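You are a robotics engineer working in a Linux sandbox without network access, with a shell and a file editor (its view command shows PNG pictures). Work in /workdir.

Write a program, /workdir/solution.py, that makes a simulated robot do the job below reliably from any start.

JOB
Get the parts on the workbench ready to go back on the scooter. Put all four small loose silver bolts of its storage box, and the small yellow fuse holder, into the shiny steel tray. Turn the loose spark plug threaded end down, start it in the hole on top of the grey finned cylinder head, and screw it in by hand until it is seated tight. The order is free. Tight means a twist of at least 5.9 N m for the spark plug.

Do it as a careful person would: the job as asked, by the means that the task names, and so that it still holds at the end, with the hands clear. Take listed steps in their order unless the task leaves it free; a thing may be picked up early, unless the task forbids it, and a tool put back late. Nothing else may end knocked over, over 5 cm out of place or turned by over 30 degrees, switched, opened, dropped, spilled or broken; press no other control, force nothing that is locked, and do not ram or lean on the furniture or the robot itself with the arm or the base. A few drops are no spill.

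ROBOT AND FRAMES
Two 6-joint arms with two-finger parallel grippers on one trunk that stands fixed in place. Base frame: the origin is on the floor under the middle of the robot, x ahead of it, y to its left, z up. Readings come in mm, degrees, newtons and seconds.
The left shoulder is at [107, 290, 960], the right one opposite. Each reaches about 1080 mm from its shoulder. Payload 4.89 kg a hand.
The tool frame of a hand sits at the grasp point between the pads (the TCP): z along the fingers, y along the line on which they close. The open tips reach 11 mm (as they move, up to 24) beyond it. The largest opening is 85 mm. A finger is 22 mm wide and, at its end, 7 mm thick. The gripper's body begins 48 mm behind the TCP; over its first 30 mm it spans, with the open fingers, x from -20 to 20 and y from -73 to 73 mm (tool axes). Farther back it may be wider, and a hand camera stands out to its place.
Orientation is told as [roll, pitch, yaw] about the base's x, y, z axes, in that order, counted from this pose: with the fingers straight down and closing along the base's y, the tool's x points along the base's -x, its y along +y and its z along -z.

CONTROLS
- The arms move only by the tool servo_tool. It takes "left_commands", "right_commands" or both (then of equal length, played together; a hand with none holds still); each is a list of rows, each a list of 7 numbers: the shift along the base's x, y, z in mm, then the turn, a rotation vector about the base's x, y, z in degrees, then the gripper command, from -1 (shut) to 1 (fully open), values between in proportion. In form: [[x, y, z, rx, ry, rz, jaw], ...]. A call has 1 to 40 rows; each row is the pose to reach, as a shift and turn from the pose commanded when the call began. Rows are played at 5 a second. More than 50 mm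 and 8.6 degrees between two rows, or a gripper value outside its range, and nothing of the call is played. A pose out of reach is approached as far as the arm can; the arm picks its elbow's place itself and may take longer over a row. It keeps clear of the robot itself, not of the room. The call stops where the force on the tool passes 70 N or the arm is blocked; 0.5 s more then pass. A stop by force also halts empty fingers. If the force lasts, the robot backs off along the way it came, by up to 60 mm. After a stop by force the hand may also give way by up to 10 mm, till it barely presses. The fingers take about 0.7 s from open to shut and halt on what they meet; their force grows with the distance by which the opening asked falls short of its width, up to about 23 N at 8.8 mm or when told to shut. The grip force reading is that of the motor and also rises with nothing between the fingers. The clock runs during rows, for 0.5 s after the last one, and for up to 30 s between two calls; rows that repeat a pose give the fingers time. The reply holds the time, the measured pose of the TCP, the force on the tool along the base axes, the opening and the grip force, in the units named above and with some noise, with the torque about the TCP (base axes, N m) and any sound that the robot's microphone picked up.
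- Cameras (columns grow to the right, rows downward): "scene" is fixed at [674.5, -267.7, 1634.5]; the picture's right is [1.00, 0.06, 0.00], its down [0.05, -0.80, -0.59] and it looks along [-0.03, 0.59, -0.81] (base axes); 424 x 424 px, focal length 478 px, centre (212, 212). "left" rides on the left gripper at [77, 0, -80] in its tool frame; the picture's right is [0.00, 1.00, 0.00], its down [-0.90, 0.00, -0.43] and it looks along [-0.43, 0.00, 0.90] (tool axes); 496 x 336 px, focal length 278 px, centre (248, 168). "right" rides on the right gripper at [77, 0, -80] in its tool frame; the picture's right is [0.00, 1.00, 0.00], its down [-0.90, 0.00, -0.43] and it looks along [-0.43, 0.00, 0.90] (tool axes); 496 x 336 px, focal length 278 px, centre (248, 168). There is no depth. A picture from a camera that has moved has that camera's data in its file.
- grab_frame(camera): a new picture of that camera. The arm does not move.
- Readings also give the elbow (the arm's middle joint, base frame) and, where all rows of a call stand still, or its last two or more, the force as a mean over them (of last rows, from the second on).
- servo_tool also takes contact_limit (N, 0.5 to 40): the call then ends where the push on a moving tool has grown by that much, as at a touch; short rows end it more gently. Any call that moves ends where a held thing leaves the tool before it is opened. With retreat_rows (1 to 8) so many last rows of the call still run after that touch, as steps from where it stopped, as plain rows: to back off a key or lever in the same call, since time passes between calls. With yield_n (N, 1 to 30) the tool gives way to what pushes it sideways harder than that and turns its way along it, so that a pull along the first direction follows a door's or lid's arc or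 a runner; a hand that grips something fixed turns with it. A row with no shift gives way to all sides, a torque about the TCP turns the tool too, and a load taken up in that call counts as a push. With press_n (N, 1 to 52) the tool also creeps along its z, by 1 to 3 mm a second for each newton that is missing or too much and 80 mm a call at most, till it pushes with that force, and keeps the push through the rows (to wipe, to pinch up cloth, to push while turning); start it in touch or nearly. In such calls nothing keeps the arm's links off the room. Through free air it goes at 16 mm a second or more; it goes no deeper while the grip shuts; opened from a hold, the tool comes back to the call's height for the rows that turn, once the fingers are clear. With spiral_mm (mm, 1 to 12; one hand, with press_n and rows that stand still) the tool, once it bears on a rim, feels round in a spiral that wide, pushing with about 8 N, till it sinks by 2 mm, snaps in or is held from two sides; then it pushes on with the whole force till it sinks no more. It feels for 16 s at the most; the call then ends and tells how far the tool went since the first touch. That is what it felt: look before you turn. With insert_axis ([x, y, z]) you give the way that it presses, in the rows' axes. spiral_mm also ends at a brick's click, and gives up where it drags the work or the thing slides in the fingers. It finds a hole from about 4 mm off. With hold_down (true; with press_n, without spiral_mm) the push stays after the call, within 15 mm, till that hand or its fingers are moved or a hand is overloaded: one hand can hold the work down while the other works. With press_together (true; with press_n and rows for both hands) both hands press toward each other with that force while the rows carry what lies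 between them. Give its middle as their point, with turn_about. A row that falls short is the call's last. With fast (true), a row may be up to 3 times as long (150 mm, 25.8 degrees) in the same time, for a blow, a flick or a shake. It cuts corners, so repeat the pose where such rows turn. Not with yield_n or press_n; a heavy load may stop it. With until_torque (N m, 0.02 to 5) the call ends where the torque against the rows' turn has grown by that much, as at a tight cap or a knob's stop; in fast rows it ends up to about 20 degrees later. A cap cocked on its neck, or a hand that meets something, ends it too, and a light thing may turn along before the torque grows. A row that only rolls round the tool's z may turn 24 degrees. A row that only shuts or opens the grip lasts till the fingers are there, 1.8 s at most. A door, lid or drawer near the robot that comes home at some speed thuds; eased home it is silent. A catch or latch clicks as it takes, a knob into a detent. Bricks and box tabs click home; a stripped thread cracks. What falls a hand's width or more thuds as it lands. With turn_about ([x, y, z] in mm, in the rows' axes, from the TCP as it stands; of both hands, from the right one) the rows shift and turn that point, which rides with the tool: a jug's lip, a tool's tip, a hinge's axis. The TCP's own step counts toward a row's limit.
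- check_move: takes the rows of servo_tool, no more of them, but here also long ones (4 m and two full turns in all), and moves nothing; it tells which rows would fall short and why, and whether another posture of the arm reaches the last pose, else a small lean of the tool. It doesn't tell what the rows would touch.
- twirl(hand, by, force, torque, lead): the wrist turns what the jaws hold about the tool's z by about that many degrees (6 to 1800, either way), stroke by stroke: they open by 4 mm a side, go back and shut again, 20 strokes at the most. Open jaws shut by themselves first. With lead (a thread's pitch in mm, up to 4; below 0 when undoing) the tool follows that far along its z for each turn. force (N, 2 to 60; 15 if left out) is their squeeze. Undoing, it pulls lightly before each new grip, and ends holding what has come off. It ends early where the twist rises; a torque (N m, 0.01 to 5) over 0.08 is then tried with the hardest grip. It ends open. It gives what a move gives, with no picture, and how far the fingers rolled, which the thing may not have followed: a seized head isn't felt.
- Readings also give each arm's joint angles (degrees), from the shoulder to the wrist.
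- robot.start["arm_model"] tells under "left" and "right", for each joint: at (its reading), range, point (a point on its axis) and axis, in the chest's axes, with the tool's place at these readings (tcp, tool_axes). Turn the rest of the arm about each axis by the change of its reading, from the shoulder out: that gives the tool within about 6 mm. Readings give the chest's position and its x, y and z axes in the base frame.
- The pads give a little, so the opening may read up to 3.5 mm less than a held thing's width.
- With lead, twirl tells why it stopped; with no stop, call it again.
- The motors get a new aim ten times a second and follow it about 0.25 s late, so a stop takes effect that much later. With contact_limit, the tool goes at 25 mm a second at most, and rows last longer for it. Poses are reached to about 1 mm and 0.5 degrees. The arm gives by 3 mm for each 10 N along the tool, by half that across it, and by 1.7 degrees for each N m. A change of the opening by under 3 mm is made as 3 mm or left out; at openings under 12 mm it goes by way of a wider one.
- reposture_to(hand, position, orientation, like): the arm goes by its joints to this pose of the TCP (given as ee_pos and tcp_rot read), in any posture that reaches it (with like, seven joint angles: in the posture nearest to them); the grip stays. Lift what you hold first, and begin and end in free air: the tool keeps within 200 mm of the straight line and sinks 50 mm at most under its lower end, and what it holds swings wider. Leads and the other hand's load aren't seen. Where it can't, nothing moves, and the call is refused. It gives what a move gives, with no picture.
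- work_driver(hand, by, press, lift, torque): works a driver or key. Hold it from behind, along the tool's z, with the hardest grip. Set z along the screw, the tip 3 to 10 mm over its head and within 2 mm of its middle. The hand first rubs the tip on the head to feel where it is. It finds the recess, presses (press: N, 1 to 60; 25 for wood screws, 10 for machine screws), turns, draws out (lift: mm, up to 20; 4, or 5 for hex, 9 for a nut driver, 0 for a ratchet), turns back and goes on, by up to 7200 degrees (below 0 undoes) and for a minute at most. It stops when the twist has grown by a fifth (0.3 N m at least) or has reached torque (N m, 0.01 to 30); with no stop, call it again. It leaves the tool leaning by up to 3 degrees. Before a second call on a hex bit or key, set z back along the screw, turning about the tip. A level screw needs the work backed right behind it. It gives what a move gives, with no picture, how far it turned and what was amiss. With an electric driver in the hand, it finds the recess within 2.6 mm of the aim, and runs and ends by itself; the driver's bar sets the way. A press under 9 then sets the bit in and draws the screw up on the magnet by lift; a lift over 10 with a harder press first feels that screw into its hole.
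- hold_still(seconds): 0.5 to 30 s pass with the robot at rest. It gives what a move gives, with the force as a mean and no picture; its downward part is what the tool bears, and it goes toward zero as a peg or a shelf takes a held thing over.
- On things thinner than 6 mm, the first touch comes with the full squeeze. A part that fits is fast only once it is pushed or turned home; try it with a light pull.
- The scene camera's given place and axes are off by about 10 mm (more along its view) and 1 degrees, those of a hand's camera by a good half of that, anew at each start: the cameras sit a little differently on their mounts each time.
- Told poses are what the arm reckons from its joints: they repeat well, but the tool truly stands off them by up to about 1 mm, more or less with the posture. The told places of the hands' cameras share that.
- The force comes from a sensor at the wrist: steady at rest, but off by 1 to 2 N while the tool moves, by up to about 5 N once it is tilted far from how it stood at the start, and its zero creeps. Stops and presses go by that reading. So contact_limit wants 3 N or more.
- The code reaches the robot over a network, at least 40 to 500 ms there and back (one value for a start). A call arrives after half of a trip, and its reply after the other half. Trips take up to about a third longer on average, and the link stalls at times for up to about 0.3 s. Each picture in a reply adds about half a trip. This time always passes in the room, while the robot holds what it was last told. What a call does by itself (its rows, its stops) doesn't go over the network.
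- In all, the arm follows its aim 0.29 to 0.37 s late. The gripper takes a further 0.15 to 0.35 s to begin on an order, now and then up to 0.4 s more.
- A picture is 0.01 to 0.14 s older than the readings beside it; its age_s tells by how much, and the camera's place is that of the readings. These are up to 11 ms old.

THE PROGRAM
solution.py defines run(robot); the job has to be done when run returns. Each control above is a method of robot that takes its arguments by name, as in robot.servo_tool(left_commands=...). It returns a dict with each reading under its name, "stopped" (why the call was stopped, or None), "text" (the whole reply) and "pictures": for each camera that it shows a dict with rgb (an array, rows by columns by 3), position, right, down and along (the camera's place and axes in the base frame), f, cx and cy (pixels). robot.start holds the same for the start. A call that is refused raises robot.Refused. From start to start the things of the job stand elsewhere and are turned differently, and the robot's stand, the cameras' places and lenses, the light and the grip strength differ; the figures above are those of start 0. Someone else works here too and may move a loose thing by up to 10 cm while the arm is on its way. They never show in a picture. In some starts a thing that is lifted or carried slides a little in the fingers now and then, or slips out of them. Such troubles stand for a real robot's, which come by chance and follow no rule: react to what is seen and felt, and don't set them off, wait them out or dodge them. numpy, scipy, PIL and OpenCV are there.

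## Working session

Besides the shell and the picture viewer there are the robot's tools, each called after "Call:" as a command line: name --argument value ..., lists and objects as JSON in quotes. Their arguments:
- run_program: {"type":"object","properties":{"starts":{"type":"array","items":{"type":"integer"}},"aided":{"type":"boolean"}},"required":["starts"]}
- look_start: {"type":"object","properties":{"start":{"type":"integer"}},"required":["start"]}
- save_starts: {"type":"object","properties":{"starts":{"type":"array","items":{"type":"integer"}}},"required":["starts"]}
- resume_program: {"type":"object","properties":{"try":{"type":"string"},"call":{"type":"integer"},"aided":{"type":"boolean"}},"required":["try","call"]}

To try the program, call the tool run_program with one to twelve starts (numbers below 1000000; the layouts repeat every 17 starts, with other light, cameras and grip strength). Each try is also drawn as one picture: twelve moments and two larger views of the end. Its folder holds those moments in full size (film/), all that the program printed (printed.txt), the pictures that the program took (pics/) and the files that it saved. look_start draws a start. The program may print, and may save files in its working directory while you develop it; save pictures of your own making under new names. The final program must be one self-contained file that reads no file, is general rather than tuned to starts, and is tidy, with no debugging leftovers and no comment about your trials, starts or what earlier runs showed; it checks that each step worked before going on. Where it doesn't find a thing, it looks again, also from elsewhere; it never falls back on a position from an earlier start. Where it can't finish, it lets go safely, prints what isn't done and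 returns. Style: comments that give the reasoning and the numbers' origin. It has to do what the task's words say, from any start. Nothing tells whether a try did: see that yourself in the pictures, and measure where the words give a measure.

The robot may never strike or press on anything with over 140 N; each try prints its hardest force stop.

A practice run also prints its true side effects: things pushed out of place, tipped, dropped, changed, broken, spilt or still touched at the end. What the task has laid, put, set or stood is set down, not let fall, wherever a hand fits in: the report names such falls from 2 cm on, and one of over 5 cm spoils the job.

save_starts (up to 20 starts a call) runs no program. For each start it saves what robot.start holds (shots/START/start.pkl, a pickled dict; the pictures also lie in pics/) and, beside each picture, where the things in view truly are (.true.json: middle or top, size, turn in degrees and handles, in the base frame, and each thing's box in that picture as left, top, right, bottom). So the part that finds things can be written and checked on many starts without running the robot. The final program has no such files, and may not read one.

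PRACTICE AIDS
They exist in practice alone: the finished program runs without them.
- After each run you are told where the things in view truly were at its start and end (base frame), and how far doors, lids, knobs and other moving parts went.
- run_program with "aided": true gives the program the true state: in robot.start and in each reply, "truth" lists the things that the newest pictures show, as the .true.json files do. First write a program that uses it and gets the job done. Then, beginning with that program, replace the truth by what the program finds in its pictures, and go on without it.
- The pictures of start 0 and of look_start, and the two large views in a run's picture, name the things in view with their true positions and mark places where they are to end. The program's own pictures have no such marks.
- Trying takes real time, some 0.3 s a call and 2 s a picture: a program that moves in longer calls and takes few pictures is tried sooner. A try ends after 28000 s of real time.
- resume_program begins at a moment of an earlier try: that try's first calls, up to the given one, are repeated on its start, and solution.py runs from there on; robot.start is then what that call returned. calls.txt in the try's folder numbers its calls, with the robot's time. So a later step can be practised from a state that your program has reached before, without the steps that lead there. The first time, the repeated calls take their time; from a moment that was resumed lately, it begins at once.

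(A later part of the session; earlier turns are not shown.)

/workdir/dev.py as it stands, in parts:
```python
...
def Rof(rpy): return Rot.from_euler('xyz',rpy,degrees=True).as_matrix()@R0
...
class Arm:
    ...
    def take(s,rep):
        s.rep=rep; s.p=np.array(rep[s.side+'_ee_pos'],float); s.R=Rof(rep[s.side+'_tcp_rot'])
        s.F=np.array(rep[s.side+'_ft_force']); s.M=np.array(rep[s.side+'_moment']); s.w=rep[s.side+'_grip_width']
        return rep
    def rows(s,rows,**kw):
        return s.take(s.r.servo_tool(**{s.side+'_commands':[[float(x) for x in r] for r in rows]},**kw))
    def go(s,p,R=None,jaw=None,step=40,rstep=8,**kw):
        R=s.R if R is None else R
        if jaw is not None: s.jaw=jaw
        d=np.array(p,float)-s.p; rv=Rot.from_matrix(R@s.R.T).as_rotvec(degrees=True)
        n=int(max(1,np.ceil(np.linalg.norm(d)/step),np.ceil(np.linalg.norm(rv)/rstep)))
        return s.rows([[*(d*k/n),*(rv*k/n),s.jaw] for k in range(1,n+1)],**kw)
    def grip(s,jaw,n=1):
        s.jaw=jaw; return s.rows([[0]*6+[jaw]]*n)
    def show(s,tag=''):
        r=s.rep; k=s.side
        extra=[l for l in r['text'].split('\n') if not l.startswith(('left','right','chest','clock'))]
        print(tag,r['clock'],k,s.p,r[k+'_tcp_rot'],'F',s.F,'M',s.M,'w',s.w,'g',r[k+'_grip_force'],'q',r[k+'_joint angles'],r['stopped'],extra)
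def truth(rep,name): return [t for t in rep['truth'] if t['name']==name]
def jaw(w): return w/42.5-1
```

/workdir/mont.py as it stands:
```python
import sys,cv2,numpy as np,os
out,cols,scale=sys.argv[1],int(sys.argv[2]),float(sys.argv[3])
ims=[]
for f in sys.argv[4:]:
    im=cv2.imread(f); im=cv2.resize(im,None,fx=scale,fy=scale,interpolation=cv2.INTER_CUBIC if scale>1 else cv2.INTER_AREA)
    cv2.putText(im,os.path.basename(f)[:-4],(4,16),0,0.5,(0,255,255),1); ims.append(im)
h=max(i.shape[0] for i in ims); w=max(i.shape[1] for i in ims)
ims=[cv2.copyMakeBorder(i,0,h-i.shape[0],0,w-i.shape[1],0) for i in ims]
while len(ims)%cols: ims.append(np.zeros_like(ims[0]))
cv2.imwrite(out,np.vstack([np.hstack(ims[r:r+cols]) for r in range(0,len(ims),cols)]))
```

Call:
resume_program --try "003_start1" --call 5 --aided true

```text
start 1: the program ran to its end; ended at 44 s after 14 calls; force stops 0; side effects: spark plug is still touched; picture: runs/004_start1/film.png
truly, at the start (base frame, mm): box bolt middle [450.0, -107.0, 807.0], turned -93.0 degrees; parts tray middle [550.0, -20.0, 812.0], turned -90.0 degrees; box bolt middle [420.0, -27.0, 807.0], turned -96.0 degrees; box bolt middle [331.0, 251.0, 811.0], turned 37.0 degrees; box bolt middle [356.0, 1.0, 811.0], turned -106.0 degrees; fuse holder middle [517.0, 269.0, 806.0], turned 89.0 degrees; cylinder head middle [750.0, 70.0, 849.0], turned -90.0 degrees; drive case cover middle [650.0, 319.0, 813.0], turned -90.0 degrees; spark plug middle [516.0, 130.0, 808.0], turned -90.0 degrees; plug spanner middle [840.0, 357.0, 811.0], turned 0.0 degrees; scooter battery middle [770.0, -150.0, 850.0], turned -15.0 degrees; 8 mm T-wrench middle [665.0, -202.0, 806.0], turned 0.0 degrees
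truly, at the end (base frame, mm): box bolt middle [450.0, -107.0, 807.0], turned -93.0 degrees; parts tray middle [550.0, -20.0, 812.0], turned -90.0 degrees; box bolt middle [420.0, -27.0, 807.0], turned -96.0 degrees; box bolt middle [331.0, 251.0, 811.0], turned 37.0 degrees; box bolt middle [356.0, 1.0, 811.0], turned -106.0 degrees; cylinder head middle [750.0, 70.0, 849.0], turned -90.0 degrees; spark plug middle [749.0, 70.0, 931.0], turned 8.0 degrees; measuring jug middle [990.0, 50.0, 872.0], turned -90.0 degrees; scooter battery middle [770.0, -150.0, 850.0], turned -15.0 degrees; drive case cover middle [650.0, 319.0, 813.0], turned -90.0 degrees; plug spanner middle [840.0, 357.0, 811.0], turned 0.0 degrees; 8 mm T-wrench middle [665.0, -202.0, 806.0], turned 0.0 degrees; air box lid middle [980.0, -220.0, 871.0], turned -90.0 degrees; air filter box middle [980.0, -200.0, 825.0], turned -90.0 degrees
 17.0 left [ 493.5  129.2 1027.1] [-0.1, 0.0, 89.9] F [ 0.2  0.4 -0.5] M [-0.05  0.03  0.  ] w 10.4 g 40.7 q [19.0, 4.0, 0.0, 103.1, 107.1, 90.0, 108.8] None []
 19.4 left [ 494.   129.1 1027.4] [0.4, 60.2, 90.2] F [-0.9  0.3 -1.7] M [-0.08 -0.15  0.12] w 10.4 g 41.0 q [-7.1, -0.5, 0.0, 123.8, 110.6, 30.6, 75.5] None []
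 21.6 left [749.9  90.4 993. ] [1.1, 59.9, 90.8] F [-0.7  0.3 -1.4] M [-0.08 -0.13  0.09] w 10.4 g 40.4 q [-1.1, 35.2, 0.0, 83.4, 115.8, 30.2, 87.4] None []
 22.6 left [749.7  89.3 962. ] [0.7, 60.3, 90.8] F [-0.7  0.3 -1.6] M [-0.06 -0.13  0.1 ] w 10.4 g 40.4 q [-1.1, 37.3, 0.0, 85.5, 120.8, 29.7, 88.1] None []
[{'name': 'spark plug', 'centre': [749.0, 70.0, 940.0], 'size': [18.0, 16.0, 66.0], 'yaw': 0.0, 'tilt': 3, 'foot_top_z': [906.0, 973.0]}]
 23.9 left [750.7  89.2 956.9] [0.6, 60.2, 90.6] F [-0.8  0.5 -1.2] M [-0.03 -0.14  0.11] w 10.4 g 41.0 q [-1.1, 37.9, 0.0, 85.4, 121.3, 29.8, 88.1] None []
[{'name': 'spark plug', 'centre': [751.0, 70.0, 935.0], 'size': [18.0, 16.0, 66.0], 'yaw': 0.0, 'tilt': 2, 'foot_top_z': [901.0, 968.0]}]
 25.7 left [750.   88.8 952.6] [0.4, 60.3, 90.5] F [-0.4  0.4 -0.2] M [-0.07 -0.15  0.05] w 10.4 g 40.6 q [-1.1, 38.1, 0.0, 85.8, 122.0, 29.7, 88.0] stopped in row 4 (left hand): the force on the tool changed by as much as was asked; the commanded pose now lies on the row's line, as far along as the tool got ["stopped in row 4 (left hand): the force on the tool changed by as much as was asked; the commanded pose now lies on the row's line, as far along as the tool got"]
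[{'name': 'spark plug', 'centre': [750.0, 70.0, 930.0], 'size': [18.0, 16.0, 66.0], 'yaw': 1.0, 'tilt': 0, 'foot_top_z': [897.0, 963.0]}]
 43.4 left [749.3  89.4 951.2] [0.1, 61.0, 91.1] F [2.4 0.2 0.1] M [-0.12 -0.14  0.04] w 10.4 g 40.3 q [-1.3, 37.9, 0.0, 87.1, 124.6, 29.0, 89.5] None ['the left tool went since the first touch: [-0.9, 0.5, -1.1]']
[{'name': 'spark plug', 'centre': [749.0, 70.0, 931.0], 'size': [18.0, 16.0, 66.0], 'yaw': 7.0, 'tilt': 3, 'foot_top_z': [898.0, 965.0]}]
```

```bash
cd /workdir; P=runs/004_start1/pics; ls $P; python3 mont.py v/a.png 2 2 $(ls $P/*.png | tail -4)
```

```text
015_left.json
015_left.png
017_scene.json
017_scene.png
019_scene.json
019_scene.png
022_scene.json
022_scene.png
023_left.json
023_left.png
```

View /workdir/v/a.png

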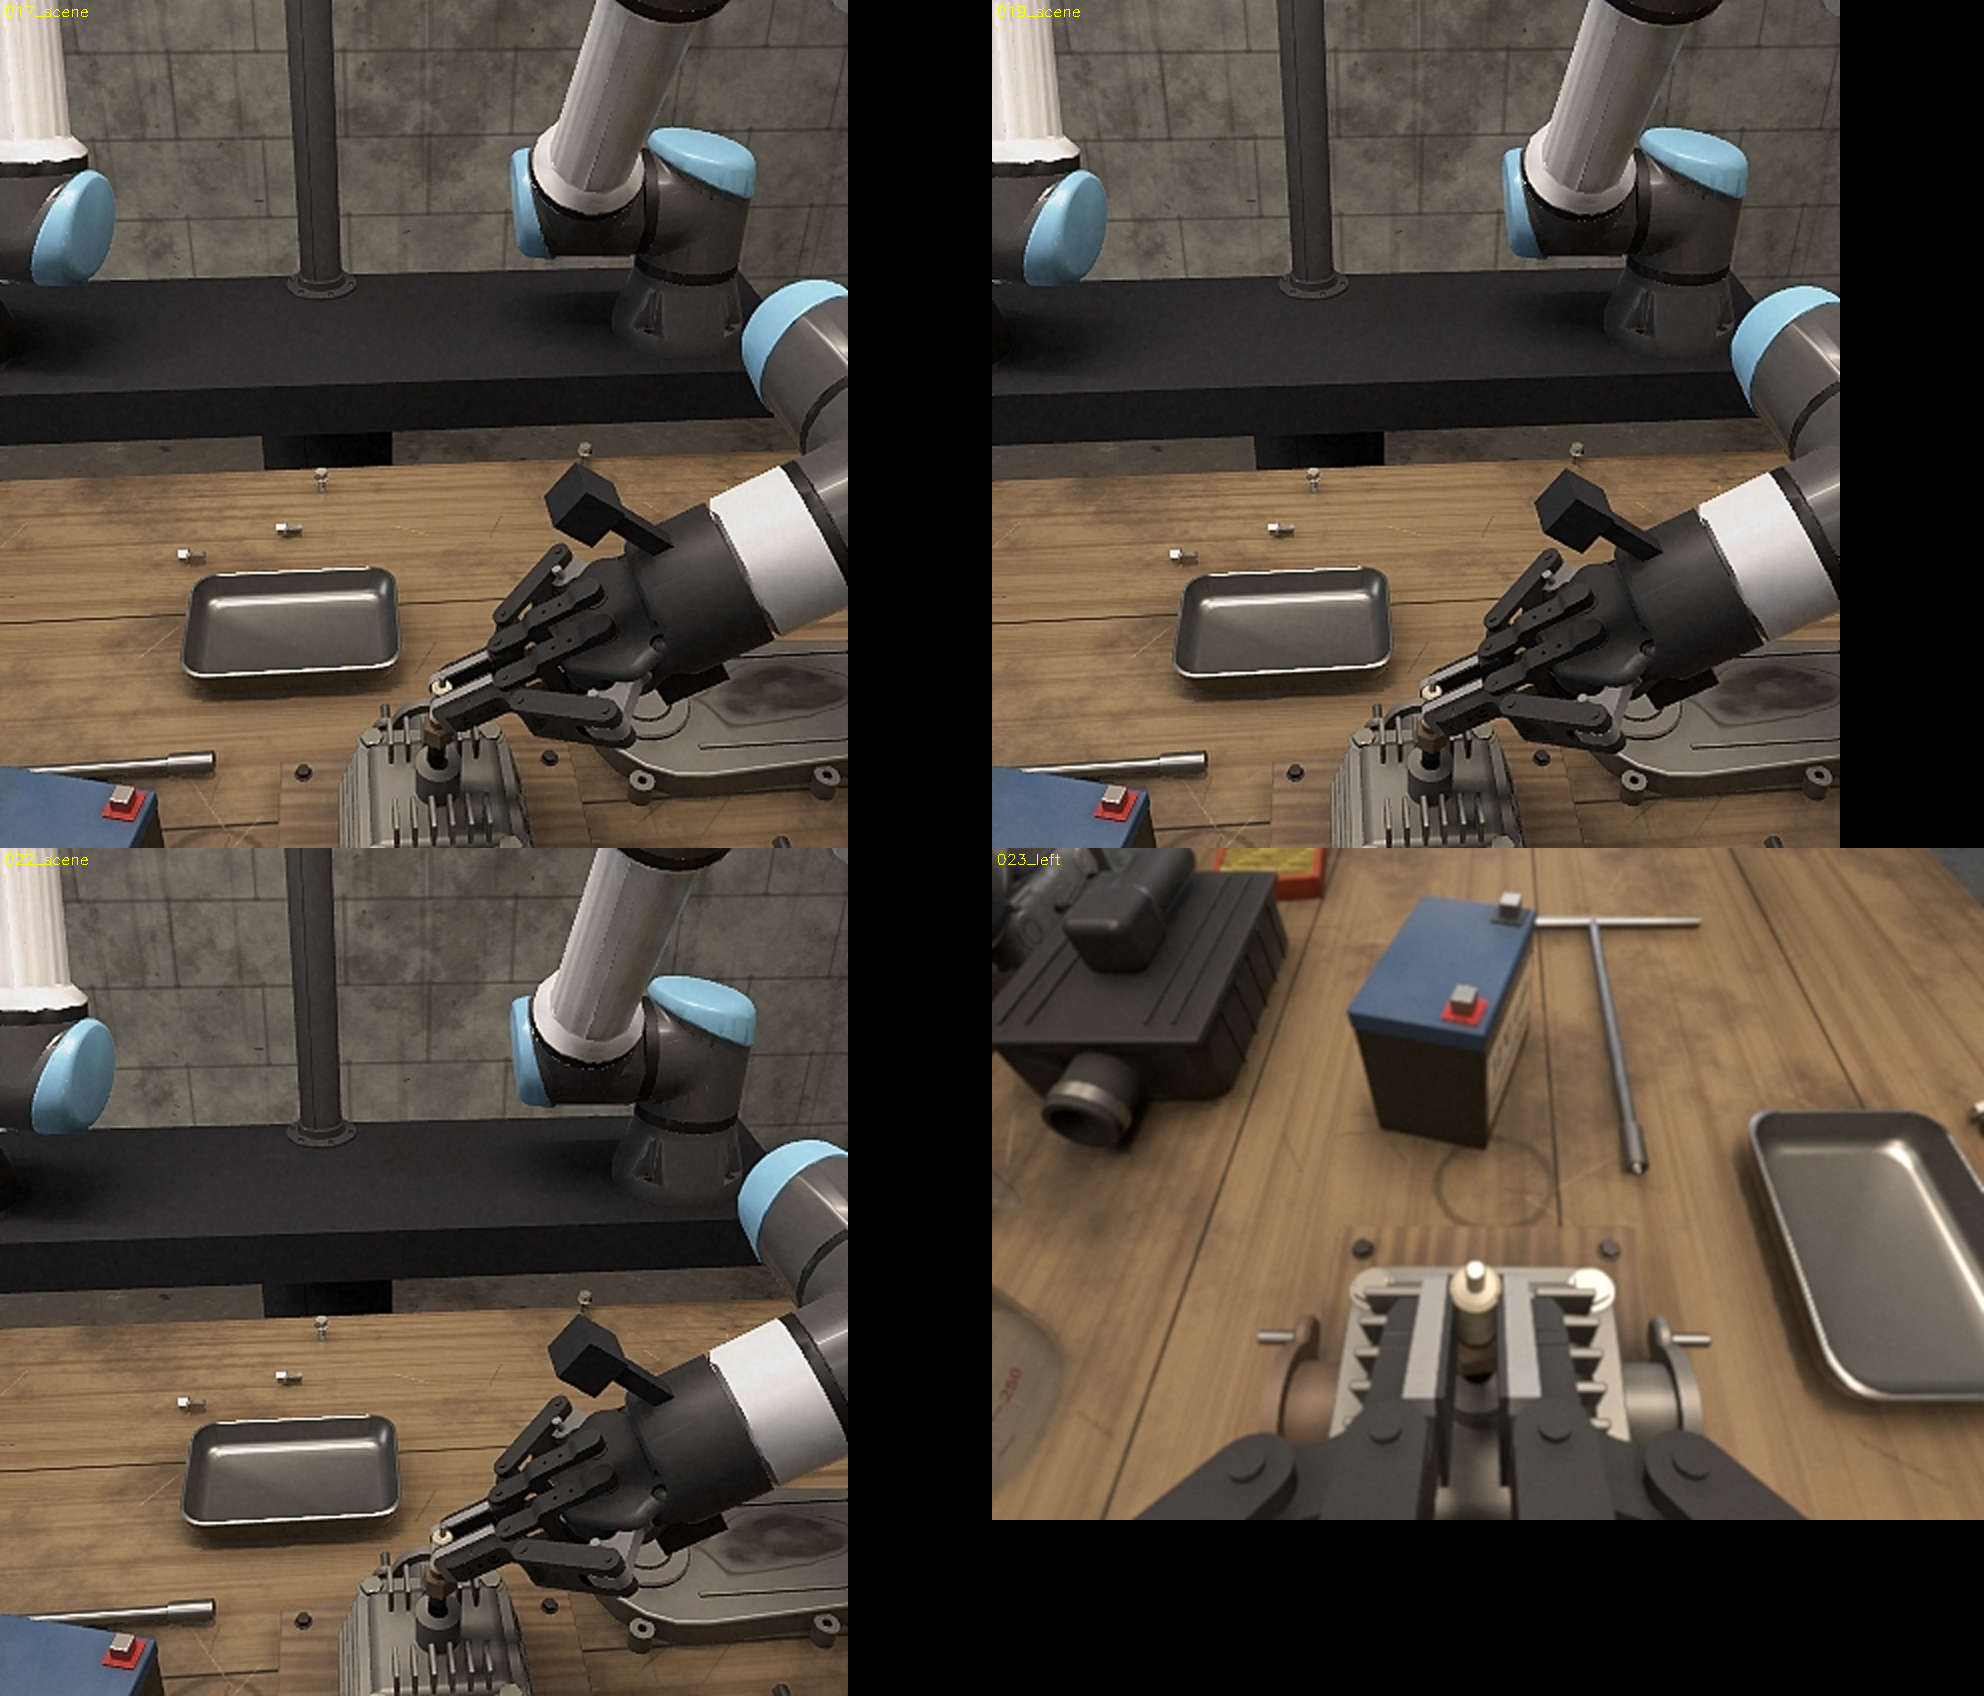

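```bash
cd /workdir; cat runs/004_start1/calls.txt; cat > solution.py <<'EOF'
import sys; sys.path.insert(0,'/workdir')
from dev import *
def tp(robot,cam='scene'):
    t=truth(robot.grab_frame(camera=cam),'spark plug');print('   plug',[(a['centre'],a['yaw'],a['tilt'],a['foot_top_z']) for a in t])
def run(robot):
    L=Arm(robot,'left',-1); L.show()
    L.take(robot.hold_still(seconds=0.5));L.show()
    for k in range(3):
        L.rows([[0,0,-1,0,0,0,-1]]*3);L.show('push');tp(robot)
    hd=np.array([750,70,898.])
    for k in range(3):
        L.rows([[0,0,0,0,0,-5*i,-1] for i in range(1,5)],turn_about=[float(v) for v in hd-L.p]);L.show('turn');tp(robot)
    L.rows([[0,0,i,0,0,0,-1] for i in range(1,8)],contact_limit=4);L.show('pull');tp(robot)
    L.grip(jaw(30));L.show('open');tp(robot)
    L.go(L.p-L.R[:,2]*60);tp(robot)
EOF
```

```text
1 2.1 s servo_tool
2 6.2 s servo_tool
3 6.4 s grab_frame
4 8.1 s servo_tool
5 9.7 s servo_tool
6 12.1 s servo_tool
7 13.8 s servo_tool
8 17.0 s servo_tool
9 19.4 s servo_tool
10 21.6 s servo_tool
11 22.6 s servo_tool
12 22.8 s grab_frame
13 23.9 s servo_tool
14 24.1 s grab_frame
15 25.7 s servo_tool
16 25.9 s grab_frame
17 43.4 s servo_tool
18 43.6 s grab_frame
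19 43.9 s grab_frame
```

Call:
resume_program --try "004_start1" --call 15 --aided true

```text
start 1: the program ran to its end; ended at 43 s after 19 calls; force stops 0; side effects: none; picture: runs/005_start1/film.png
truly, at the start (base frame, mm): box bolt middle [450.0, -107.0, 807.0], turned -93.0 degrees; parts tray middle [550.0, -20.0, 812.0], turned -90.0 degrees; box bolt middle [420.0, -27.0, 807.0], turned -96.0 degrees; box bolt middle [331.0, 251.0, 811.0], turned 37.0 degrees; box bolt middle [356.0, 1.0, 811.0], turned -106.0 degrees; fuse holder middle [517.0, 269.0, 806.0], turned 89.0 degrees; cylinder head middle [750.0, 70.0, 849.0], turned -90.0 degrees; drive case cover middle [650.0, 319.0, 813.0], turned -90.0 degrees; spark plug middle [516.0, 130.0, 808.0], turned -90.0 degrees; plug spanner middle [840.0, 357.0, 811.0], turned 0.0 degrees; scooter battery middle [770.0, -150.0, 850.0], turned -15.0 degrees; 8 mm T-wrench middle [665.0, -202.0, 806.0], turned 0.0 degrees
truly, at the end (base frame, mm): box bolt middle [450.0, -107.0, 807.0], turned -93.0 degrees; parts tray middle [550.0, -20.0, 812.0], turned -90.0 degrees; box bolt middle [420.0, -27.0, 807.0], turned -96.0 degrees; box bolt middle [331.0, 251.0, 811.0], turned 37.0 degrees; box bolt middle [356.0, 1.0, 811.0], turned -106.0 degrees; fuse holder middle [517.0, 269.0, 806.0], turned 89.0 degrees; cylinder head middle [750.0, 70.0, 849.0], turned -90.0 degrees; spark plug middle [750.0, 70.0, 930.0], turned -27.0 degrees; measuring jug middle [990.0, 50.0, 872.0], turned -90.0 degrees; scooter battery middle [770.0, -150.0, 850.0], turned -15.0 degrees; drive case cover middle [650.0, 319.0, 813.0], turned -90.0 degrees; plug spanner middle [840.0, 357.0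, 811.0], turned 0.0 degrees; funnel middle [990.0, 250.0, 862.0], turned -90.0 degrees; 8 mm T-wrench middle [665.0, -202.0, 806.0], turned 0.0 degrees; air box lid middle [980.0, -220.0, 871.0], turned -90.0 degrees; air filter box middle [980.0, -200.0, 825.0], turned -90.0 degrees
d pose now lies on the row's line, as far along as the tool got ["stopped in row 4 (left hand): the force on the tool changed by as much as was asked; the commanded pose now lies on the row's line, as far along as the tool got"]
 26.9 left [750.   88.8 952.4] [0.5, 60.3, 90.5] F [-4.7 -0.9 -0.3] M [-0.09 -0.17  0.07] w 10.4 g 40.7 q [-1.1, 38.1, 0.0, 85.7, 121.8, 29.7, 87.9] None []
push 28.3 left [750.   88.8 952.4] [0.5, 60.3, 90.4] F [-4.9 -0.8  1.7] M [-0.1  -0.12  0.03] w 10.4 g 40.6 q [-1.1, 38.2, 0.0, 85.7, 121.7, 29.7, 87.8] None []
   plug [([750.0, 70.0, 930.0], 1.0, 0, [897.0, 963.0])]
push 30.0 left [750.   88.8 952.3] [0.4, 60.4, 90.4] F [-5.4 -0.9  3.9] M [-0.08 -0.1   0.03] w 10.4 g 40.9 q [-1.1, 38.2, 0.0, 85.6, 121.7, 29.7, 87.8] None []
   plug [([750.0, 70.0, 930.0], 1.0, 0, [897.0, 963.0])]
push 31.7 left [750.   88.9 952.3] [0.4, 60.4, 90.3] F [-5.5 -0.9  6.2] M [-0.1  -0.1  -0.01] w 10.4 g 41.0 q [-1.1, 38.2, 0.0, 85.6, 121.6, 29.6, 87.6] None []
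   plug [([750.0, 70.0, 930.0], 1.0, 0, [897.0, 963.0])]
turn 33.6 left [756.7  88.4 952.4] [0.6, 60.5, 70.6] F [-7.4 -1.2  6.6] M [-0.06 -0.11  0.19] w 9.9 g 40.4 q [0.0, 47.3, 0.0, 61.4, 77.5, 35.2, 53.8] None []
   plug [([750.0, 70.0, 930.0], -9.0, 0, [897.0, 963.0])]
turn 35.6 left [762.9  85.1 952.5] [0.7, 60.2, 50.7] F [-7.  -1.2  6. ] M [-0.06 -0.09  0.13] w 9.9 g 40.5 q [2.7, 65.0, 0.0, 24.2, 42.5, 46.4, 33.4] None []
   plug [([750.0, 70.0, 930.0], -24.0, 0, [897.0, 963.0])]
turn 37.1 left [763.7  84.1 952.4] [0.0, 60.2, 45.6] F [-1.7 -4.9  6.9] M [ 0.05 -0.11  0.22] w 10.4 g 40.3 q [3.5, 75.5, 0.0, 2.5, 29.1, 49.1, 29.8] None []
   plug [([750.0, 70.0, 930.0], -27.0, 0, [897.0, 963.0])]
pull 39.5 left [763.8  84.  952.5] [0.0, 59.9, 45.4] F [-1.8 -1.9 -2.6] M [ 0.14 -0.26  0.15] w 10.4 g 40.7 q [3.6, 75.7, 0.0, 1.9, 29.0, 49.3, 29.9] stopped in row 7 (left hand): the force on the tool changed by as much as was asked; the commanded pose now lies on the row's line, as far along as the tool got ["stopped in row 7 (left hand): the force on the tool changed by as much as was asked; the commanded pose now lies on the row's line, as far along as the tool got"]
   plug [([750.0, 70.0, 930.0], -27.0, 0, [897.0, 963.0])]
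open 41.4 left [763.   84.  952.4] [0.1, 59.9, 45.3] F [-2.9 -1.9 -1.2] M [ 0.13 -0.15  0.07] w 29.9 g 0.1 q [3.6, 75.1, 0.0, 3.1, 29.5, 49.4, 29.8] None []
   plug [([750.0, 70.0, 930.0], -27.0, 0, [897.0, 963.0])]
   plug [([750.0, 70.0, 930.0], -27.0, 0, [897.0, 963.0])]
```

```bash
cd /workdir; tail -3 runs/005_start1/calls.txt; cat > solution.py <<'EOF'
import sys; sys.path.insert(0,'/workdir')
from dev import *
def tp(robot,cam='scene'):
    t=truth(robot.grab_frame(camera=cam),'spark plug');print('   plug',[(a['centre'],a['yaw'],a['tilt'],a['foot_top_z']) for a in t])
def run(robot):
    L=Arm(robot,'left',jaw(35)); L.show()
    L.go([700,100,1030],L.R)
    L.go([700,100,1030],Rof([0,0,30]))
    L.go([750,70,1000],Rof([0,0,0])); tp(robot,'left')
    L.go([750,70,897+21+23],Rof([0,0,0]),step=15,contact_limit=5);L.show(); tp(robot,'left')
    for k in range(4):
        L.take(robot.twirl(hand='left',by=1800,force=15,torque=5,lead=1.0));L.show('twirl');tp(robot,'left')
EOF
```

```text
32 41.5 s grab_frame
33 42.6 s servo_tool
34 42.8 s grab_frame
```

Call:
resume_program --try "005_start1" --call 34 --aided true

```text
start 1: the program ran to its end; ended at 309 s after 14 calls; force stops 0; side effects: none; picture: runs/006_start1/film.png
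truly, at the start (base frame, mm): box bolt middle [450.0, -107.0, 807.0], turned -93.0 degrees; parts tray middle [550.0, -20.0, 812.0], turned -90.0 degrees; box bolt middle [420.0, -27.0, 807.0], turned -96.0 degrees; box bolt middle [331.0, 251.0, 811.0], turned 37.0 degrees; box bolt middle [356.0, 1.0, 811.0], turned -106.0 degrees; fuse holder middle [517.0, 269.0, 806.0], turned 89.0 degrees; cylinder head middle [750.0, 70.0, 849.0], turned -90.0 degrees; drive case cover middle [650.0, 319.0, 813.0], turned -90.0 degrees; spark plug middle [516.0, 130.0, 808.0], turned -90.0 degrees; plug spanner middle [840.0, 357.0, 811.0], turned 0.0 degrees; scooter battery middle [770.0, -150.0, 850.0], turned -15.0 degrees; 8 mm T-wrench middle [665.0, -202.0, 806.0], turned 0.0 degrees
truly, at the end (base frame, mm): box bolt middle [450.0, -107.0, 807.0], turned -93.0 degrees; parts tray middle [550.0, -20.0, 812.0], turned -90.0 degrees; box bolt middle [420.0, -27.0, 807.0], turned -96.0 degrees; box bolt middle [331.0, 251.0, 811.0], turned 37.0 degrees; box bolt middle [356.0, 1.0, 811.0], turned -106.0 degrees; fuse holder middle [517.0, 269.0, 806.0], turned 89.0 degrees; cylinder head middle [750.0, 70.0, 849.0], turned -90.0 degrees; spark plug middle [750.0, 70.0, 921.0], turned 136.0 degrees; scooter battery middle [770.0, -150.0, 850.0], turned -15.0 degrees; drive case cover middle [650.0, 319.0, 813.0], turned -90.0 degrees; plug spanner middle [840.0, 357.0, 811.0], turned 0.0 degrees; 8 mm T-wrench middle [665.0, -202.0, 806.0], turned 0.0 degrees; air box lid middle [980.0, -220.0, 871.0], turned -90.0 degrees; air filter box middle [980.0, -200.0, 825.0], turned -90.0 degrees
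 42.8 left [764.2  86.2 953.4] [-0.1, 59.9, 45.4] F [-2.7 -2.2 -1.1] M [ 0.16 -0.16  0.03] w 29.9 g 0.0 q [3.4, 75.3, 0.0, 2.6, 29.3, 49.4, 29.8] None ['taken']
   plug [([750.0, 70.0, 930.0], -27.0, 0, [897.0, 963.0])]
 51.8 left [750.3  69.9 941.2] [-0.3, -0.1, 0.2] F [0.2 0.3 0.1] M [-0.02  0.04  0.01] w 34.8 g 0.1 q [16.8, 41.4, 0.0, 62.7, 104.3, 89.7, 17.0] None []
   plug [([750.0, 70.0, 930.0], -27.0, 0, [897.0, 963.0])]
twirl 122.4 left [750.   69.6 939.7] [-0.4, -0.1, -94.7] F [-0.2  0.2  0. ] M [-0.02 -0.03  0.01] w 27.6 g 0.1 q [16.9, 41.8, 0.0, 62.1, 103.5, 89.8, -77.8] None ['fingers rolled: 555.0', 'strokes: 10']
   plug [([750.0, 70.0, 928.0], 25.0, 0, [895.0, 961.0])]
twirl 186.3 left [749.4  70.  937.4] [-0.1, -0.3, -164.2] F [-0.1  0.3 -0.3] M [-0.04 -0.01  0.  ] w 24.7 g 0.0 q [16.9, 41.7, 0.0, 62.6, 104.0, 89.9, -147.3] None ['fingers rolled: 970.0', 'strokes: 6']
   plug [([750.0, 70.0, 925.0], 137.0, 0, [892.0, 958.0])]
twirl 246.3 left [750.1  69.9 935.4] [-0.3, -0.2, -164.6] F [ 0.1 -0.1  0.1] M [0.01 0.01 0.  ] w 24.7 g 0.0 q [17.0, 41.9, 0.0, 62.6, 104.3, 90.1, -147.6] None ['fingers rolled: 540.0', 'strokes: 8']
   plug [([750.0, 70.0, 924.0], -144.0, 0, [891.0, 957.0])]
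twirl 308.3 left [750.7  70.  933.8] [0.1, 0.5, -164.7] F [ 0.1  0.1 -0.2] M [0.   0.02 0.01] w 26.8 g 0.1 q [17.0, 41.6, 0.0, 63.6, 105.7, 90.2, -147.8] None ['fingers rolled: 740.0', 'strokes: 7']
   plug [([750.0, 70.0, 921.0], 136.0, 0, [888.0, 954.0])]
```

```bash
cd /workdir; tail -3 runs/006_start1/calls.txt; cat > solution.py <<'EOF'
import sys; sys.path.insert(0,'/workdir')
from dev import *
def tp(robot,cam='left'):
    t=truth(robot.grab_frame(camera=cam),'spark plug');print('   plug',[(a['centre'],a['yaw'],a['tilt'],a['foot_top_z']) for a in t]);return t[0]
def run(robot):
    L=Arm(robot,'left',jaw(28)); L.show()
    for k in range(14):
        t=tp(robot)
        q=L.rep['left_joint angles'][6]; yaw=L.rep['left_tcp_rot'][2]
        # hex flats face the plug's y axis
        want=yaw+(165-q)
        want-= (want-t['yaw'])%60
        d=want-yaw; n=int(np.ceil(abs(d)/23))
        L.grip(jaw(28))
        L.rows([[0,0,0,0,0,d*i/n,L.jaw] for i in range(1,n+1)])
        L.go([750,70,t['foot_top_z'][0]+21+23],Rof([0,0,want]));
        L.grip(-1);L.show('grip')
        L.rows([[0,0,-i*20/360*1.0,0,0,-20*i,-1] for i in range(1,16)],until_torque=0.5);L.show('turn')
        if L.rep['stopped']: break
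    tp(robot)
EOF
```

```text
46 246.5 s grab_frame
47 308.3 s twirl
48 308.4 s grab_frame
```

Call:
resume_program --try "006_start1" --call 48 --aided true

```text
start 1: the program ran to its end; ended at 447 s after 73 calls; force stops 0; side effects: spark plug is still touched; picture: runs/007_start1/film.png
truly, at the start (base frame, mm): box bolt middle [450.0, -107.0, 807.0], turned -93.0 degrees; parts tray middle [550.0, -20.0, 812.0], turned -90.0 degrees; box bolt middle [420.0, -27.0, 807.0], turned -96.0 degrees; box bolt middle [331.0, 251.0, 811.0], turned 37.0 degrees; box bolt middle [356.0, 1.0, 811.0], turned -106.0 degrees; fuse holder middle [517.0, 269.0, 806.0], turned 89.0 degrees; cylinder head middle [750.0, 70.0, 849.0], turned -90.0 degrees; drive case cover middle [650.0, 319.0, 813.0], turned -90.0 degrees; spark plug middle [516.0, 130.0, 808.0], turned -90.0 degrees; plug spanner middle [840.0, 357.0, 811.0], turned 0.0 degrees; scooter battery middle [770.0, -150.0, 850.0], turned -15.0 degrees; 8 mm T-wrench middle [665.0, -202.0, 806.0], turned 0.0 degrees
truly, at the end (base frame, mm): box bolt middle [450.0, -107.0, 807.0], turned -93.0 degrees; parts tray middle [550.0, -20.0, 812.0], turned -90.0 degrees; box bolt middle [420.0, -27.0, 807.0], turned -96.0 degrees; box bolt middle [331.0, 251.0, 811.0], turned 37.0 degrees; box bolt middle [356.0, 1.0, 811.0], turned -106.0 degrees; fuse holder middle [517.0, 269.0, 806.0], turned 89.0 degrees; cylinder head middle [750.0, 70.0, 849.0], turned -90.0 degrees; spark plug middle [750.0, 70.0, 912.0], turned 17.0 degrees; scooter battery middle [770.0, -150.0, 850.0], turned -15.0 degrees; measuring jug middle [990.0, 50.0, 872.0], turned -90.0 degrees; drive case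 cover middle [650.0, 319.0, 813.0], turned -90.0 degrees; plug spanner middle [840.0, 357.0, 811.0], turned 0.0 degrees; 8 mm T-wrench middle [665.0, -202.0, 806.0], turned 0.0 degrees; air box lid middle [980.0, -220.0, 871.0], turned -90.0 degrees; air filter box middle [980.0, -200.0, 825.0], turned -90.0 degrees
9.9  69.9 926.5] [-0.1, -0.1, 139.9] F [ 1.9  1.1 -0.4] M [ 0.   -0.01 -0.01] w 16.1 g 40.9 q [17.0, 42.1, 0.0, 63.6, 105.7, 90.1, 156.9] None []
turn 389.7 left [750.2  69.7 925.5] [-0.1, 0.1, -160.1] F [0.3 0.2 0.1] M [-0.03  0.04  0.08] w 16.1 g 40.4 q [17.0, 42.1, 0.0, 63.8, 106.0, 90.1, -143.1] None []
   plug [([750.0, 70.0, 916.0], -160.0, 0, [883.0, 949.0])]
grip 397.6 left [750.1  69.7 927.6] [0.0, 0.0, 139.5] F [-0.6 -0.9  0. ] M [ 0.01  0.04 -0.01] w 16.1 g 40.1 q [17.0, 42.1, 0.0, 63.5, 105.6, 90.0, 156.5] None []
turn 401.4 left [750.3  70.1 926.8] [0.0, 0.1, -160.1] F [ 0.6 -0.5 -0.5] M [0.01 0.06 0.07] w 16.1 g 41.3 q [16.9, 42.1, 0.0, 63.7, 105.8, 90.0, -143.2] None []
   plug [([750.0, 70.0, 915.0], -99.0, 0, [882.0, 948.0])]
grip 409.2 left [749.7  70.1 926.1] [0.2, 0.1, 140.8] F [-1.7 -2.4  0. ] M [0.01 0.06 0.  ] w 16.1 g 41.3 q [16.8, 42.0, 0.0, 63.9, 105.9, 89.7, 157.6] None []
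turn 413.0 left [749.7  69.8 925.2] [0.0, 0.0, -159.2] F [-0.1 -3.3  0. ] M [ 0.07 -0.01  0.08] w 16.1 g 40.9 q [16.9, 42.1, 0.0, 63.8, 105.9, 90.0, -142.2] None []
   plug [([750.0, 70.0, 914.0], -39.0, 0, [881.0, 947.0])]
grip 420.7 left [749.7  69.8 924.8] [0.0, 0.0, 140.7] F [-0.5 -0.9 -0.2] M [-0.03  0.07 -0.01] w 16.1 g 40.3 q [16.9, 42.1, 0.0, 63.9, 106.0, 90.0, 157.6] None []
turn 424.5 left [749.8  69.9 923.9] [0.0, 0.0, -159.1] F [-0.1  0.2  0. ] M [0.   0.01 0.08] w 16.1 g 40.7 q [16.9, 42.2, 0.0, 64.0, 106.1, 90.0, -142.1] None []
   plug [([750.0, 70.0, 913.0], 21.0, 0, [880.0, 946.0])]
grip 432.6 left [750.5  69.6 924.5] [0.1, 0.0, 141.1] F [-0.8 -1.9  0.5] M [ 0.01  0.08 -0.01] w 16.1 g 41.1 q [16.9, 42.3, 0.0, 63.8, 106.0, 89.9, 158.0] None []
turn 436.5 left [750.5  70.  923.5] [0.0, 0.1, -159.1] F [ 0.8 -0.9 -0.1] M [0.01 0.02 0.07] w 16.1 g 40.7 q [16.9, 42.2, 0.0, 64.1, 106.4, 90.1, -142.2] None []
   plug [([750.0, 70.0, 912.0], 82.0, 0, [879.0, 945.0])]
grip 444.4 left [749.7  70.1 922.6] [-0.2, 0.3, 141.9] F [ 2.1 -0.1  0.2] M [ 0.01  0.06 -0.01] w 16.1 g 40.7 q [17.0, 42.0, 0.0, 64.5, 106.9, 90.1, 158.8] None []
turn 447.0 left [749.8  69.9 922.3] [-0.2, 0.0, 11.4] F [ 0.1 -0.3 -0.1] M [0.02 0.07 0.16] w 16.9 g 41.2 q [16.9, 42.2, 0.0, 64.2, 106.5, 89.8, 28.3] stopped in row 8 (left hand): the torque grew by the amount asked; the commanded pose is now the measured one ['stopped in row 8 (left hand): the torque grew by the amount asked; the commanded pose is now the measured one']
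   plug [([750.0, 70.0, 912.0], 17.0, 0, [879.0, 945.0])]
```

```bash
cd /workdir; tail -3 runs/007_start1/calls.txt; cat > solution.py <<'EOF'
import sys; sys.path.insert(0,'/workdir')
from dev import *
def tp(robot,cam='left'):
    t=truth(robot.grab_frame(camera=cam),'spark plug');print('   plug',[(a['centre'],a['yaw'],a['tilt'],a['foot_top_z']) for a in t]);return t[0]
def run(robot):
    L=Arm(robot,'left',-1)
    for k in range(12):
        L.rows([[0,0,0,0,0,-5,-1]]*3);print(L.rep['left_tcp_rot'][2],L.M,L.w,L.rep['left_grip_force'],L.rep['stopped'])
        if k%3==2: tp(robot)
    L.grip(jaw(28))
    for k in range(2):
        L.take(robot.twirl(hand='left',by=360,force=60,torque=5,lead=1.0));L.show('twirl');tp(robot,'left')
EOF
```

```text
119 444.4 s servo_tool
120 447.0 s servo_tool
121 447.1 s grab_frame
```

Call:
resume_program --try "007_start1" --call 121 --aided true

```text
start 1: the program ran to its end; ended at 541 s after 21 calls; force stops 0; side effects: none; picture: runs/008_start1/film.png
truly, at the start (base frame, mm): box bolt middle [450.0, -107.0, 807.0], turned -93.0 degrees; parts tray middle [550.0, -20.0, 812.0], turned -90.0 degrees; box bolt middle [420.0, -27.0, 807.0], turned -96.0 degrees; box bolt middle [331.0, 251.0, 811.0], turned 37.0 degrees; box bolt middle [356.0, 1.0, 811.0], turned -106.0 degrees; fuse holder middle [517.0, 269.0, 806.0], turned 89.0 degrees; cylinder head middle [750.0, 70.0, 849.0], turned -90.0 degrees; drive case cover middle [650.0, 319.0, 813.0], turned -90.0 degrees; spark plug middle [516.0, 130.0, 808.0], turned -90.0 degrees; plug spanner middle [840.0, 357.0, 811.0], turned 0.0 degrees; scooter battery middle [770.0, -150.0, 850.0], turned -15.0 degrees; 8 mm T-wrench middle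 [665.0, -202.0, 806.0], turned 0.0 degrees
truly, at the end (base frame, mm): box bolt middle [450.0, -107.0, 807.0], turned -93.0 degrees; parts tray middle [550.0, -20.0, 812.0], turned -90.0 degrees; box bolt middle [420.0, -27.0, 807.0], turned -96.0 degrees; box bolt middle [331.0, 251.0, 811.0], turned 37.0 degrees; box bolt middle [356.0, 1.0, 811.0], turned -106.0 degrees; fuse holder middle [517.0, 269.0, 806.0], turned 89.0 degrees; cylinder head middle [750.0, 70.0, 849.0], turned -90.0 degrees; spark plug middle [750.0, 70.0, 912.0], turned 17.0 degrees; scooter battery middle [770.0, -150.0, 850.0], turned -15.0 degrees; measuring jug middle [990.0, 50.0, 872.0], turned -90.0 degrees; drive case cover middle [650.0, 319.0, 813.0], turned -90.0 degrees; plug spanner middle [840.0, 357.0, 811.0], turned 0.0 degrees; 8 mm T-wrench middle [665.0, -202.0, 806.0], turned 0.0 degrees; air box lid middle [980.0, -220.0, 871.0], turned -90.0 degrees; air filter box middle [980.0, -200.0, 825.0], turned -90.0 degrees
6.8 [0.   0.03 0.39] 17.2 40.5 None
1.6 [0.   0.08 0.35] 17.7 40.9 None
-3.2 [0.02 0.11 0.3 ] 17.9 41.4 None
   plug [([750.0, 70.0, 912.0], 16.0, 0, [879.0, 945.0])]
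-8.5 [0.06 0.06 0.22] 18.5 40.5 None
-13.7 [-0.01  0.07  0.18] 18.5 40.4 None
-18.7 [0.02 0.09 0.12] 18.5 40.6 None
   plug [([750.0, 70.0, 912.0], 17.0, 0, [879.0, 945.0])]
-23.7 [0.03 0.05 0.03] 17.9 40.8 None
-28.8 [ 0.04  0.08 -0.03] 17.7 40.0 None
-33.9 [ 0.04  0.06 -0.12] 17.2 40.7 None
   plug [([750.0, 70.0, 912.0], 17.0, 0, [879.0, 945.0])]
-39.2 [ 0.    0.07 -0.23] 16.4 41.2 None
-43.5 [0.01 0.08 0.17] 16.1 40.6 None
-47.9 [0.02 0.08 0.54] 16.4 40.7 None
   plug [([750.0, 70.0, 912.0], 16.0, 0, [879.0, 945.0])]
twirl 498.6 left [750.   69.8 922.5] [-0.4, 0.1, -45.2] F [ 0.8  0.1 -0.2] M [-0.01  0.12 -0.01] w 24.7 g 0.1 q [16.8, 42.4, 0.0, 63.7, 105.9, 89.7, -28.3] None ['fingers rolled: 360.0', 'strokes: 4']
   plug [([750.0, 70.0, 912.0], 17.0, 0, [879.0, 945.0])]
twirl 540.9 left [750.   69.9 922.5] [-0.5, 0.0, -45.5] F [ 0.6 -0.3 -0.2] M [ 0.06  0.08 -0.01] w 24.7 g 0.0 q [16.8, 42.4, 0.0, 63.8, 105.9, 89.6, -28.7] None ['fingers rolled: 360.0', 'strokes: 6']
   plug [([750.0, 70.0, 912.0], 17.0, 0, [879.0, 945.0])]
```

```bash
cd /workdir; cat > solution.py <<'EOF'
import sys; sys.path.insert(0,'/workdir')
from dev import *
def tp(robot,cam='left'):
    t=truth(robot.grab_frame(camera=cam),'spark plug');print('   plug',[(a['centre'],a['yaw'],a['tilt'],a['foot_top_z']) for a in t]);return t[0]
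def run(robot):
    L=Arm(robot,'left',-1)
    L.grip(jaw(28))
    for tq,f,lead in ((0.3,15,1.0),(1.0,15,None),(5,15,None),(5,60,None)):
        kw={} if lead is None else {'lead':lead}
        L.take(robot.twirl(hand='left',by=120,force=f,torque=tq,**kw));L.show('twirl %s'%tq);tp(robot,'left')
    for tq in (0.6,0.8,1.0,1.5):
        L.grip(jaw(28))
        L.go([750,70,922.5],Rof([0,0,17+60]))
        L.grip(-1)
        L.rows([[0,0,0,0,0,-23*i,-1] for i in range(1,6)],until_torque=tq);print('brisk',tq,L.rep['left_tcp_rot'][2],L.M,L.w,L.rep['stopped']);tp(robot)
EOF
```

```text
(no output)
```

Call:
resume_program --try "007_start1" --call 121 --aided true

```text
start 1: the program ran to its end; ended at 534 s after 29 calls; force stops 0; side effects: spark plug is still touched; picture: runs/009_start1/film.png
truly, at the start (base frame, mm): box bolt middle [450.0, -107.0, 807.0], turned -93.0 degrees; parts tray middle [550.0, -20.0, 812.0], turned -90.0 degrees; box bolt middle [420.0, -27.0, 807.0], turned -96.0 degrees; box bolt middle [331.0, 251.0, 811.0], turned 37.0 degrees; box bolt middle [356.0, 1.0, 811.0], turned -106.0 degrees; fuse holder middle [517.0, 269.0, 806.0], turned 89.0 degrees; cylinder head middle [750.0, 70.0, 849.0], turned -90.0 degrees; drive case cover middle [650.0, 319.0, 813.0], turned -90.0 degrees; spark plug middle [516.0, 130.0, 808.0], turned -90.0 degrees; plug spanner middle [840.0, 357.0, 811.0], turned 0.0 degrees; scooter battery middle [770.0, -150.0, 850.0], turned -15.0 degrees; 8 mm T-wrench middle [665.0, -202.0, 806.0], turned 0.0 degrees
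truly, at the end (base frame, mm): box bolt middle [450.0, -107.0, 807.0], turned -93.0 degrees; parts tray middle [550.0, -20.0, 812.0], turned -90.0 degrees; box bolt middle [420.0, -27.0, 807.0], turned -96.0 degrees; box bolt middle [331.0, 251.0, 811.0], turned 37.0 degrees; box bolt middle [356.0, 1.0, 811.0], turned -106.0 degrees; fuse holder middle [517.0, 269.0, 806.0], turned 89.0 degrees; cylinder head middle [750.0, 70.0, 849.0], turned -90.0 degrees; spark plug middle [750.0, 70.0, 912.0], turned 17.0 degrees; scooter battery middle [770.0, -150.0, 850.0], turned -15.0 degrees; drive case cover middle [650.0, 319.0, 813.0], turned -90.0 degrees; plug spanner middle [840.0, 357.0, 811.0], turned 0.0 degrees; 8 mm T-wrench middle [665.0, -202.0, 806.0], turned 0.0 degrees; air box lid middle [980.0, -220.0, 871.0], turned -90.0 degrees; air filter box middle [980.0, -200.0, 825.0], turned -90.0 degrees
twirl 0.3 458.0 left [749.8  70.2 922.4] [0.1, -0.2, -107.9] F [ 0.5 -0.4  0. ] M [ 0.07  0.08 -0.01] w 25.2 g 0.0 q [16.8, 42.2, 0.0, 64.3, 106.5, 89.8, -91.1] None ['fingers rolled: 120.0', 'strokes: 2']
   plug [([750.0, 70.0, 912.0], 17.0, 0, [879.0, 945.0])]
twirl 1.0 474.5 left [749.8  69.9 922.4] [0.0, -0.1, -105.8] F [ 0.6 -0.1 -0.3] M [ 0.02  0.09 -0.01] w 24.7 g 0.1 q [16.9, 42.3, 0.0, 64.0, 106.2, 89.9, -88.9] None ['fingers rolled: 120.0', 'strokes: 2']
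   plug [([750.0, 70.0, 912.0], 17.0, 0, [879.0, 945.0])]
twirl 5 491.1 left [749.8  69.9 922.4] [-0.1, -0.3, -105.3] F [ 0.4  0.  -0.1] M [ 0.01  0.06 -0.01] w 24.7 g 0.1 q [16.9, 42.3, 0.0, 64.0, 106.2, 89.7, -88.4] None ['fingers rolled: 120.0', 'strokes: 2']
   plug [([750.0, 70.0, 912.0], 17.0, 0, [879.0, 945.0])]
twirl 5 508.6 left [750.   70.7 922.4] [-0.1, -0.3, -104.7] F [ 0.7 -0.2  0.1] M [ 0.02  0.09 -0.01] w 24.7 g 0.0 q [16.8, 42.2, 0.0, 64.1, 106.3, 89.7, -87.9] None ['fingers rolled: 120.0', 'strokes: 2']
   plug [([750.0, 70.0, 912.0], 17.0, 0, [879.0, 945.0])]
brisk 0.6 167.8 [ 0.05  0.11 -0.01] 18.5 None
   plug [([750.0, 70.0, 912.0], 17.0, 0, [879.0, 945.0])]
brisk 0.8 167.7 [0.18 0.1  0.  ] 18.5 None
   plug [([750.0, 70.0, 912.0], 17.0, 0, [879.0, 945.0])]
brisk 1.0 167.6 [0.04 0.1  0.16] 18.5 None
   plug [([750.0, 70.0, 912.0], 17.0, 0, [879.0, 945.0])]
brisk 1.5 167.5 [0.03 0.09 0.18] 18.5 None
   plug [([750.0, 70.0, 912.0], 17.0, 0, [879.0, 945.0])]
```

```bash
cd /workdir; cat > solution.py <<'EOF'
import sys; sys.path.insert(0,'/workdir')
from dev import *
def run(robot):
    L=Arm(robot,'left',-1)
    L.grip(1)
    L.go(L.p+[0,0,100]); print(truth(robot.grab_frame(camera='left'),'plug spanner'))
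    L.go([830,357,1000],Rof([0,0,0]));print(truth(robot.grab_frame(camera='left'),'plug spanner'))
    L.go([860,357,900],Rof([0,0,0]));robot.grab_frame(camera='left')
    L.go([850,400,860],Rof([0,0,0]));robot.grab_frame(camera='left')
    L.go([840,400,1000],Rof([0,0,0]))
    L.go([840,400,1000],Rof([0,0,-90]));robot.grab_frame(camera='left')
    L.go([840,450,900],Rof([0,-30,-90]));robot.grab_frame(camera='left');L.show()
    L.go([840,470,850],Rof([0,-35,-90]),contact_limit=5);robot.grab_frame(camera='left');L.show()
EOF
```

```text
(no output)
```

Call:
resume_program --try "007_start1" --call 121 --aided true

```text
start 1: the program ran to its end; ended at 467 s after 16 calls; force stops 0; side effects: none; picture: runs/010_start1/film.png
truly, at the start (base frame, mm): box bolt middle [450.0, -107.0, 807.0], turned -93.0 degrees; parts tray middle [550.0, -20.0, 812.0], turned -90.0 degrees; box bolt middle [420.0, -27.0, 807.0], turned -96.0 degrees; box bolt middle [331.0, 251.0, 811.0], turned 37.0 degrees; box bolt middle [356.0, 1.0, 811.0], turned -106.0 degrees; fuse holder middle [517.0, 269.0, 806.0], turned 89.0 degrees; cylinder head middle [750.0, 70.0, 849.0], turned -90.0 degrees; drive case cover middle [650.0, 319.0, 813.0], turned -90.0 degrees; spark plug middle [516.0, 130.0, 808.0], turned -90.0 degrees; plug spanner middle [840.0, 357.0, 811.0], turned 0.0 degrees; scooter battery middle [770.0, -150.0, 850.0], turned -15.0 degrees; 8 mm T-wrench middle [665.0, -202.0, 806.0], turned 0.0 degrees
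truly, at the end (base frame, mm): box bolt middle [450.0, -107.0, 807.0], turned -93.0 degrees; parts tray middle [550.0, -20.0, 812.0], turned -90.0 degrees; box bolt middle [420.0, -27.0, 807.0], turned -96.0 degrees; box bolt middle [331.0, 251.0, 811.0], turned 37.0 degrees; box bolt middle [356.0, 1.0, 811.0], turned -106.0 degrees; fuse holder middle [517.0, 269.0, 806.0], turned 89.0 degrees; cylinder head middle [750.0, 70.0, 849.0], turned -90.0 degrees; plug spanner middle [840.0, 357.0, 811.0], turned 0.0 degrees; motor oil bottle middle [1010.0, 410.0, 911.0], turned -80.0 degrees; drive case cover middle [650.0, 319.0, 813.0], turned -90.0 degrees; funnel middle [990.0, 250.0, 862.0], turned -90.0 degrees; 8 mm T-wrench middle [665.0, -202.0, 806.0], turned 0.0 degrees; spark plug middle [750.0, 70.0, 912.0], turned 17.0 degrees; measuring jug middle [990.0, 50.0, 872.0], turned -90.0 degrees; scooter battery middle [770.0, -150.0, 850.0], turned -15.0 degrees
[{'name': 'plug spanner', 'centre': [840.0, 357.0, 811.0], 'size': [180.0, 22.0, 155.0], 'yaw': 0.0, 'tilt': 94, 'foot_top_z': [794.0, 827.0]}]
[{'name': 'plug spanner', 'centre': [840.0, 357.0, 811.0], 'size': [180.0, 22.0, 155.0], 'yaw': 0.0, 'tilt': 94, 'foot_top_z': [794.0, 827.0]}]
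 463.6 left [839.5 450.6 900.7] [0.1, -30.2, -90.1] F [-0.4 -0.4 -0.5] M [ 0.06 -0.08  0.01] w 85.3 g 0.0 q [-20.8, 47.1, 0.0, 60.6, 96.1, 61.9, -113.8] None []
 466.8 left [840.6 469.9 849.8] [0.0, -35.0, -90.0] F [-0.4 -0.3 -0.3] M [ 0.05 -0.08  0.03] w 85.3 g 0.1 q [-23.2, 51.6, 0.0, 60.8, 97.0, 58.2, -117.6] None []
```

```bash
cd /workdir; P=runs/010_start1/pics; ls $P; python3 mont.py v/a.png 2 2 $(ls $P/*.png | head -4);python3 mont.py v/b.png 2 2 $(ls $P/*.png | tail -3)
```

```text
146_left.json
146_left.png
149_left.json
149_left.png
151_left.json
151_left.png
153_left.json
153_left.png
155_left.json
155_left.png
158_left.json
158_left.png
160_left.json
160_left.png
162_left.json
162_left.png
```

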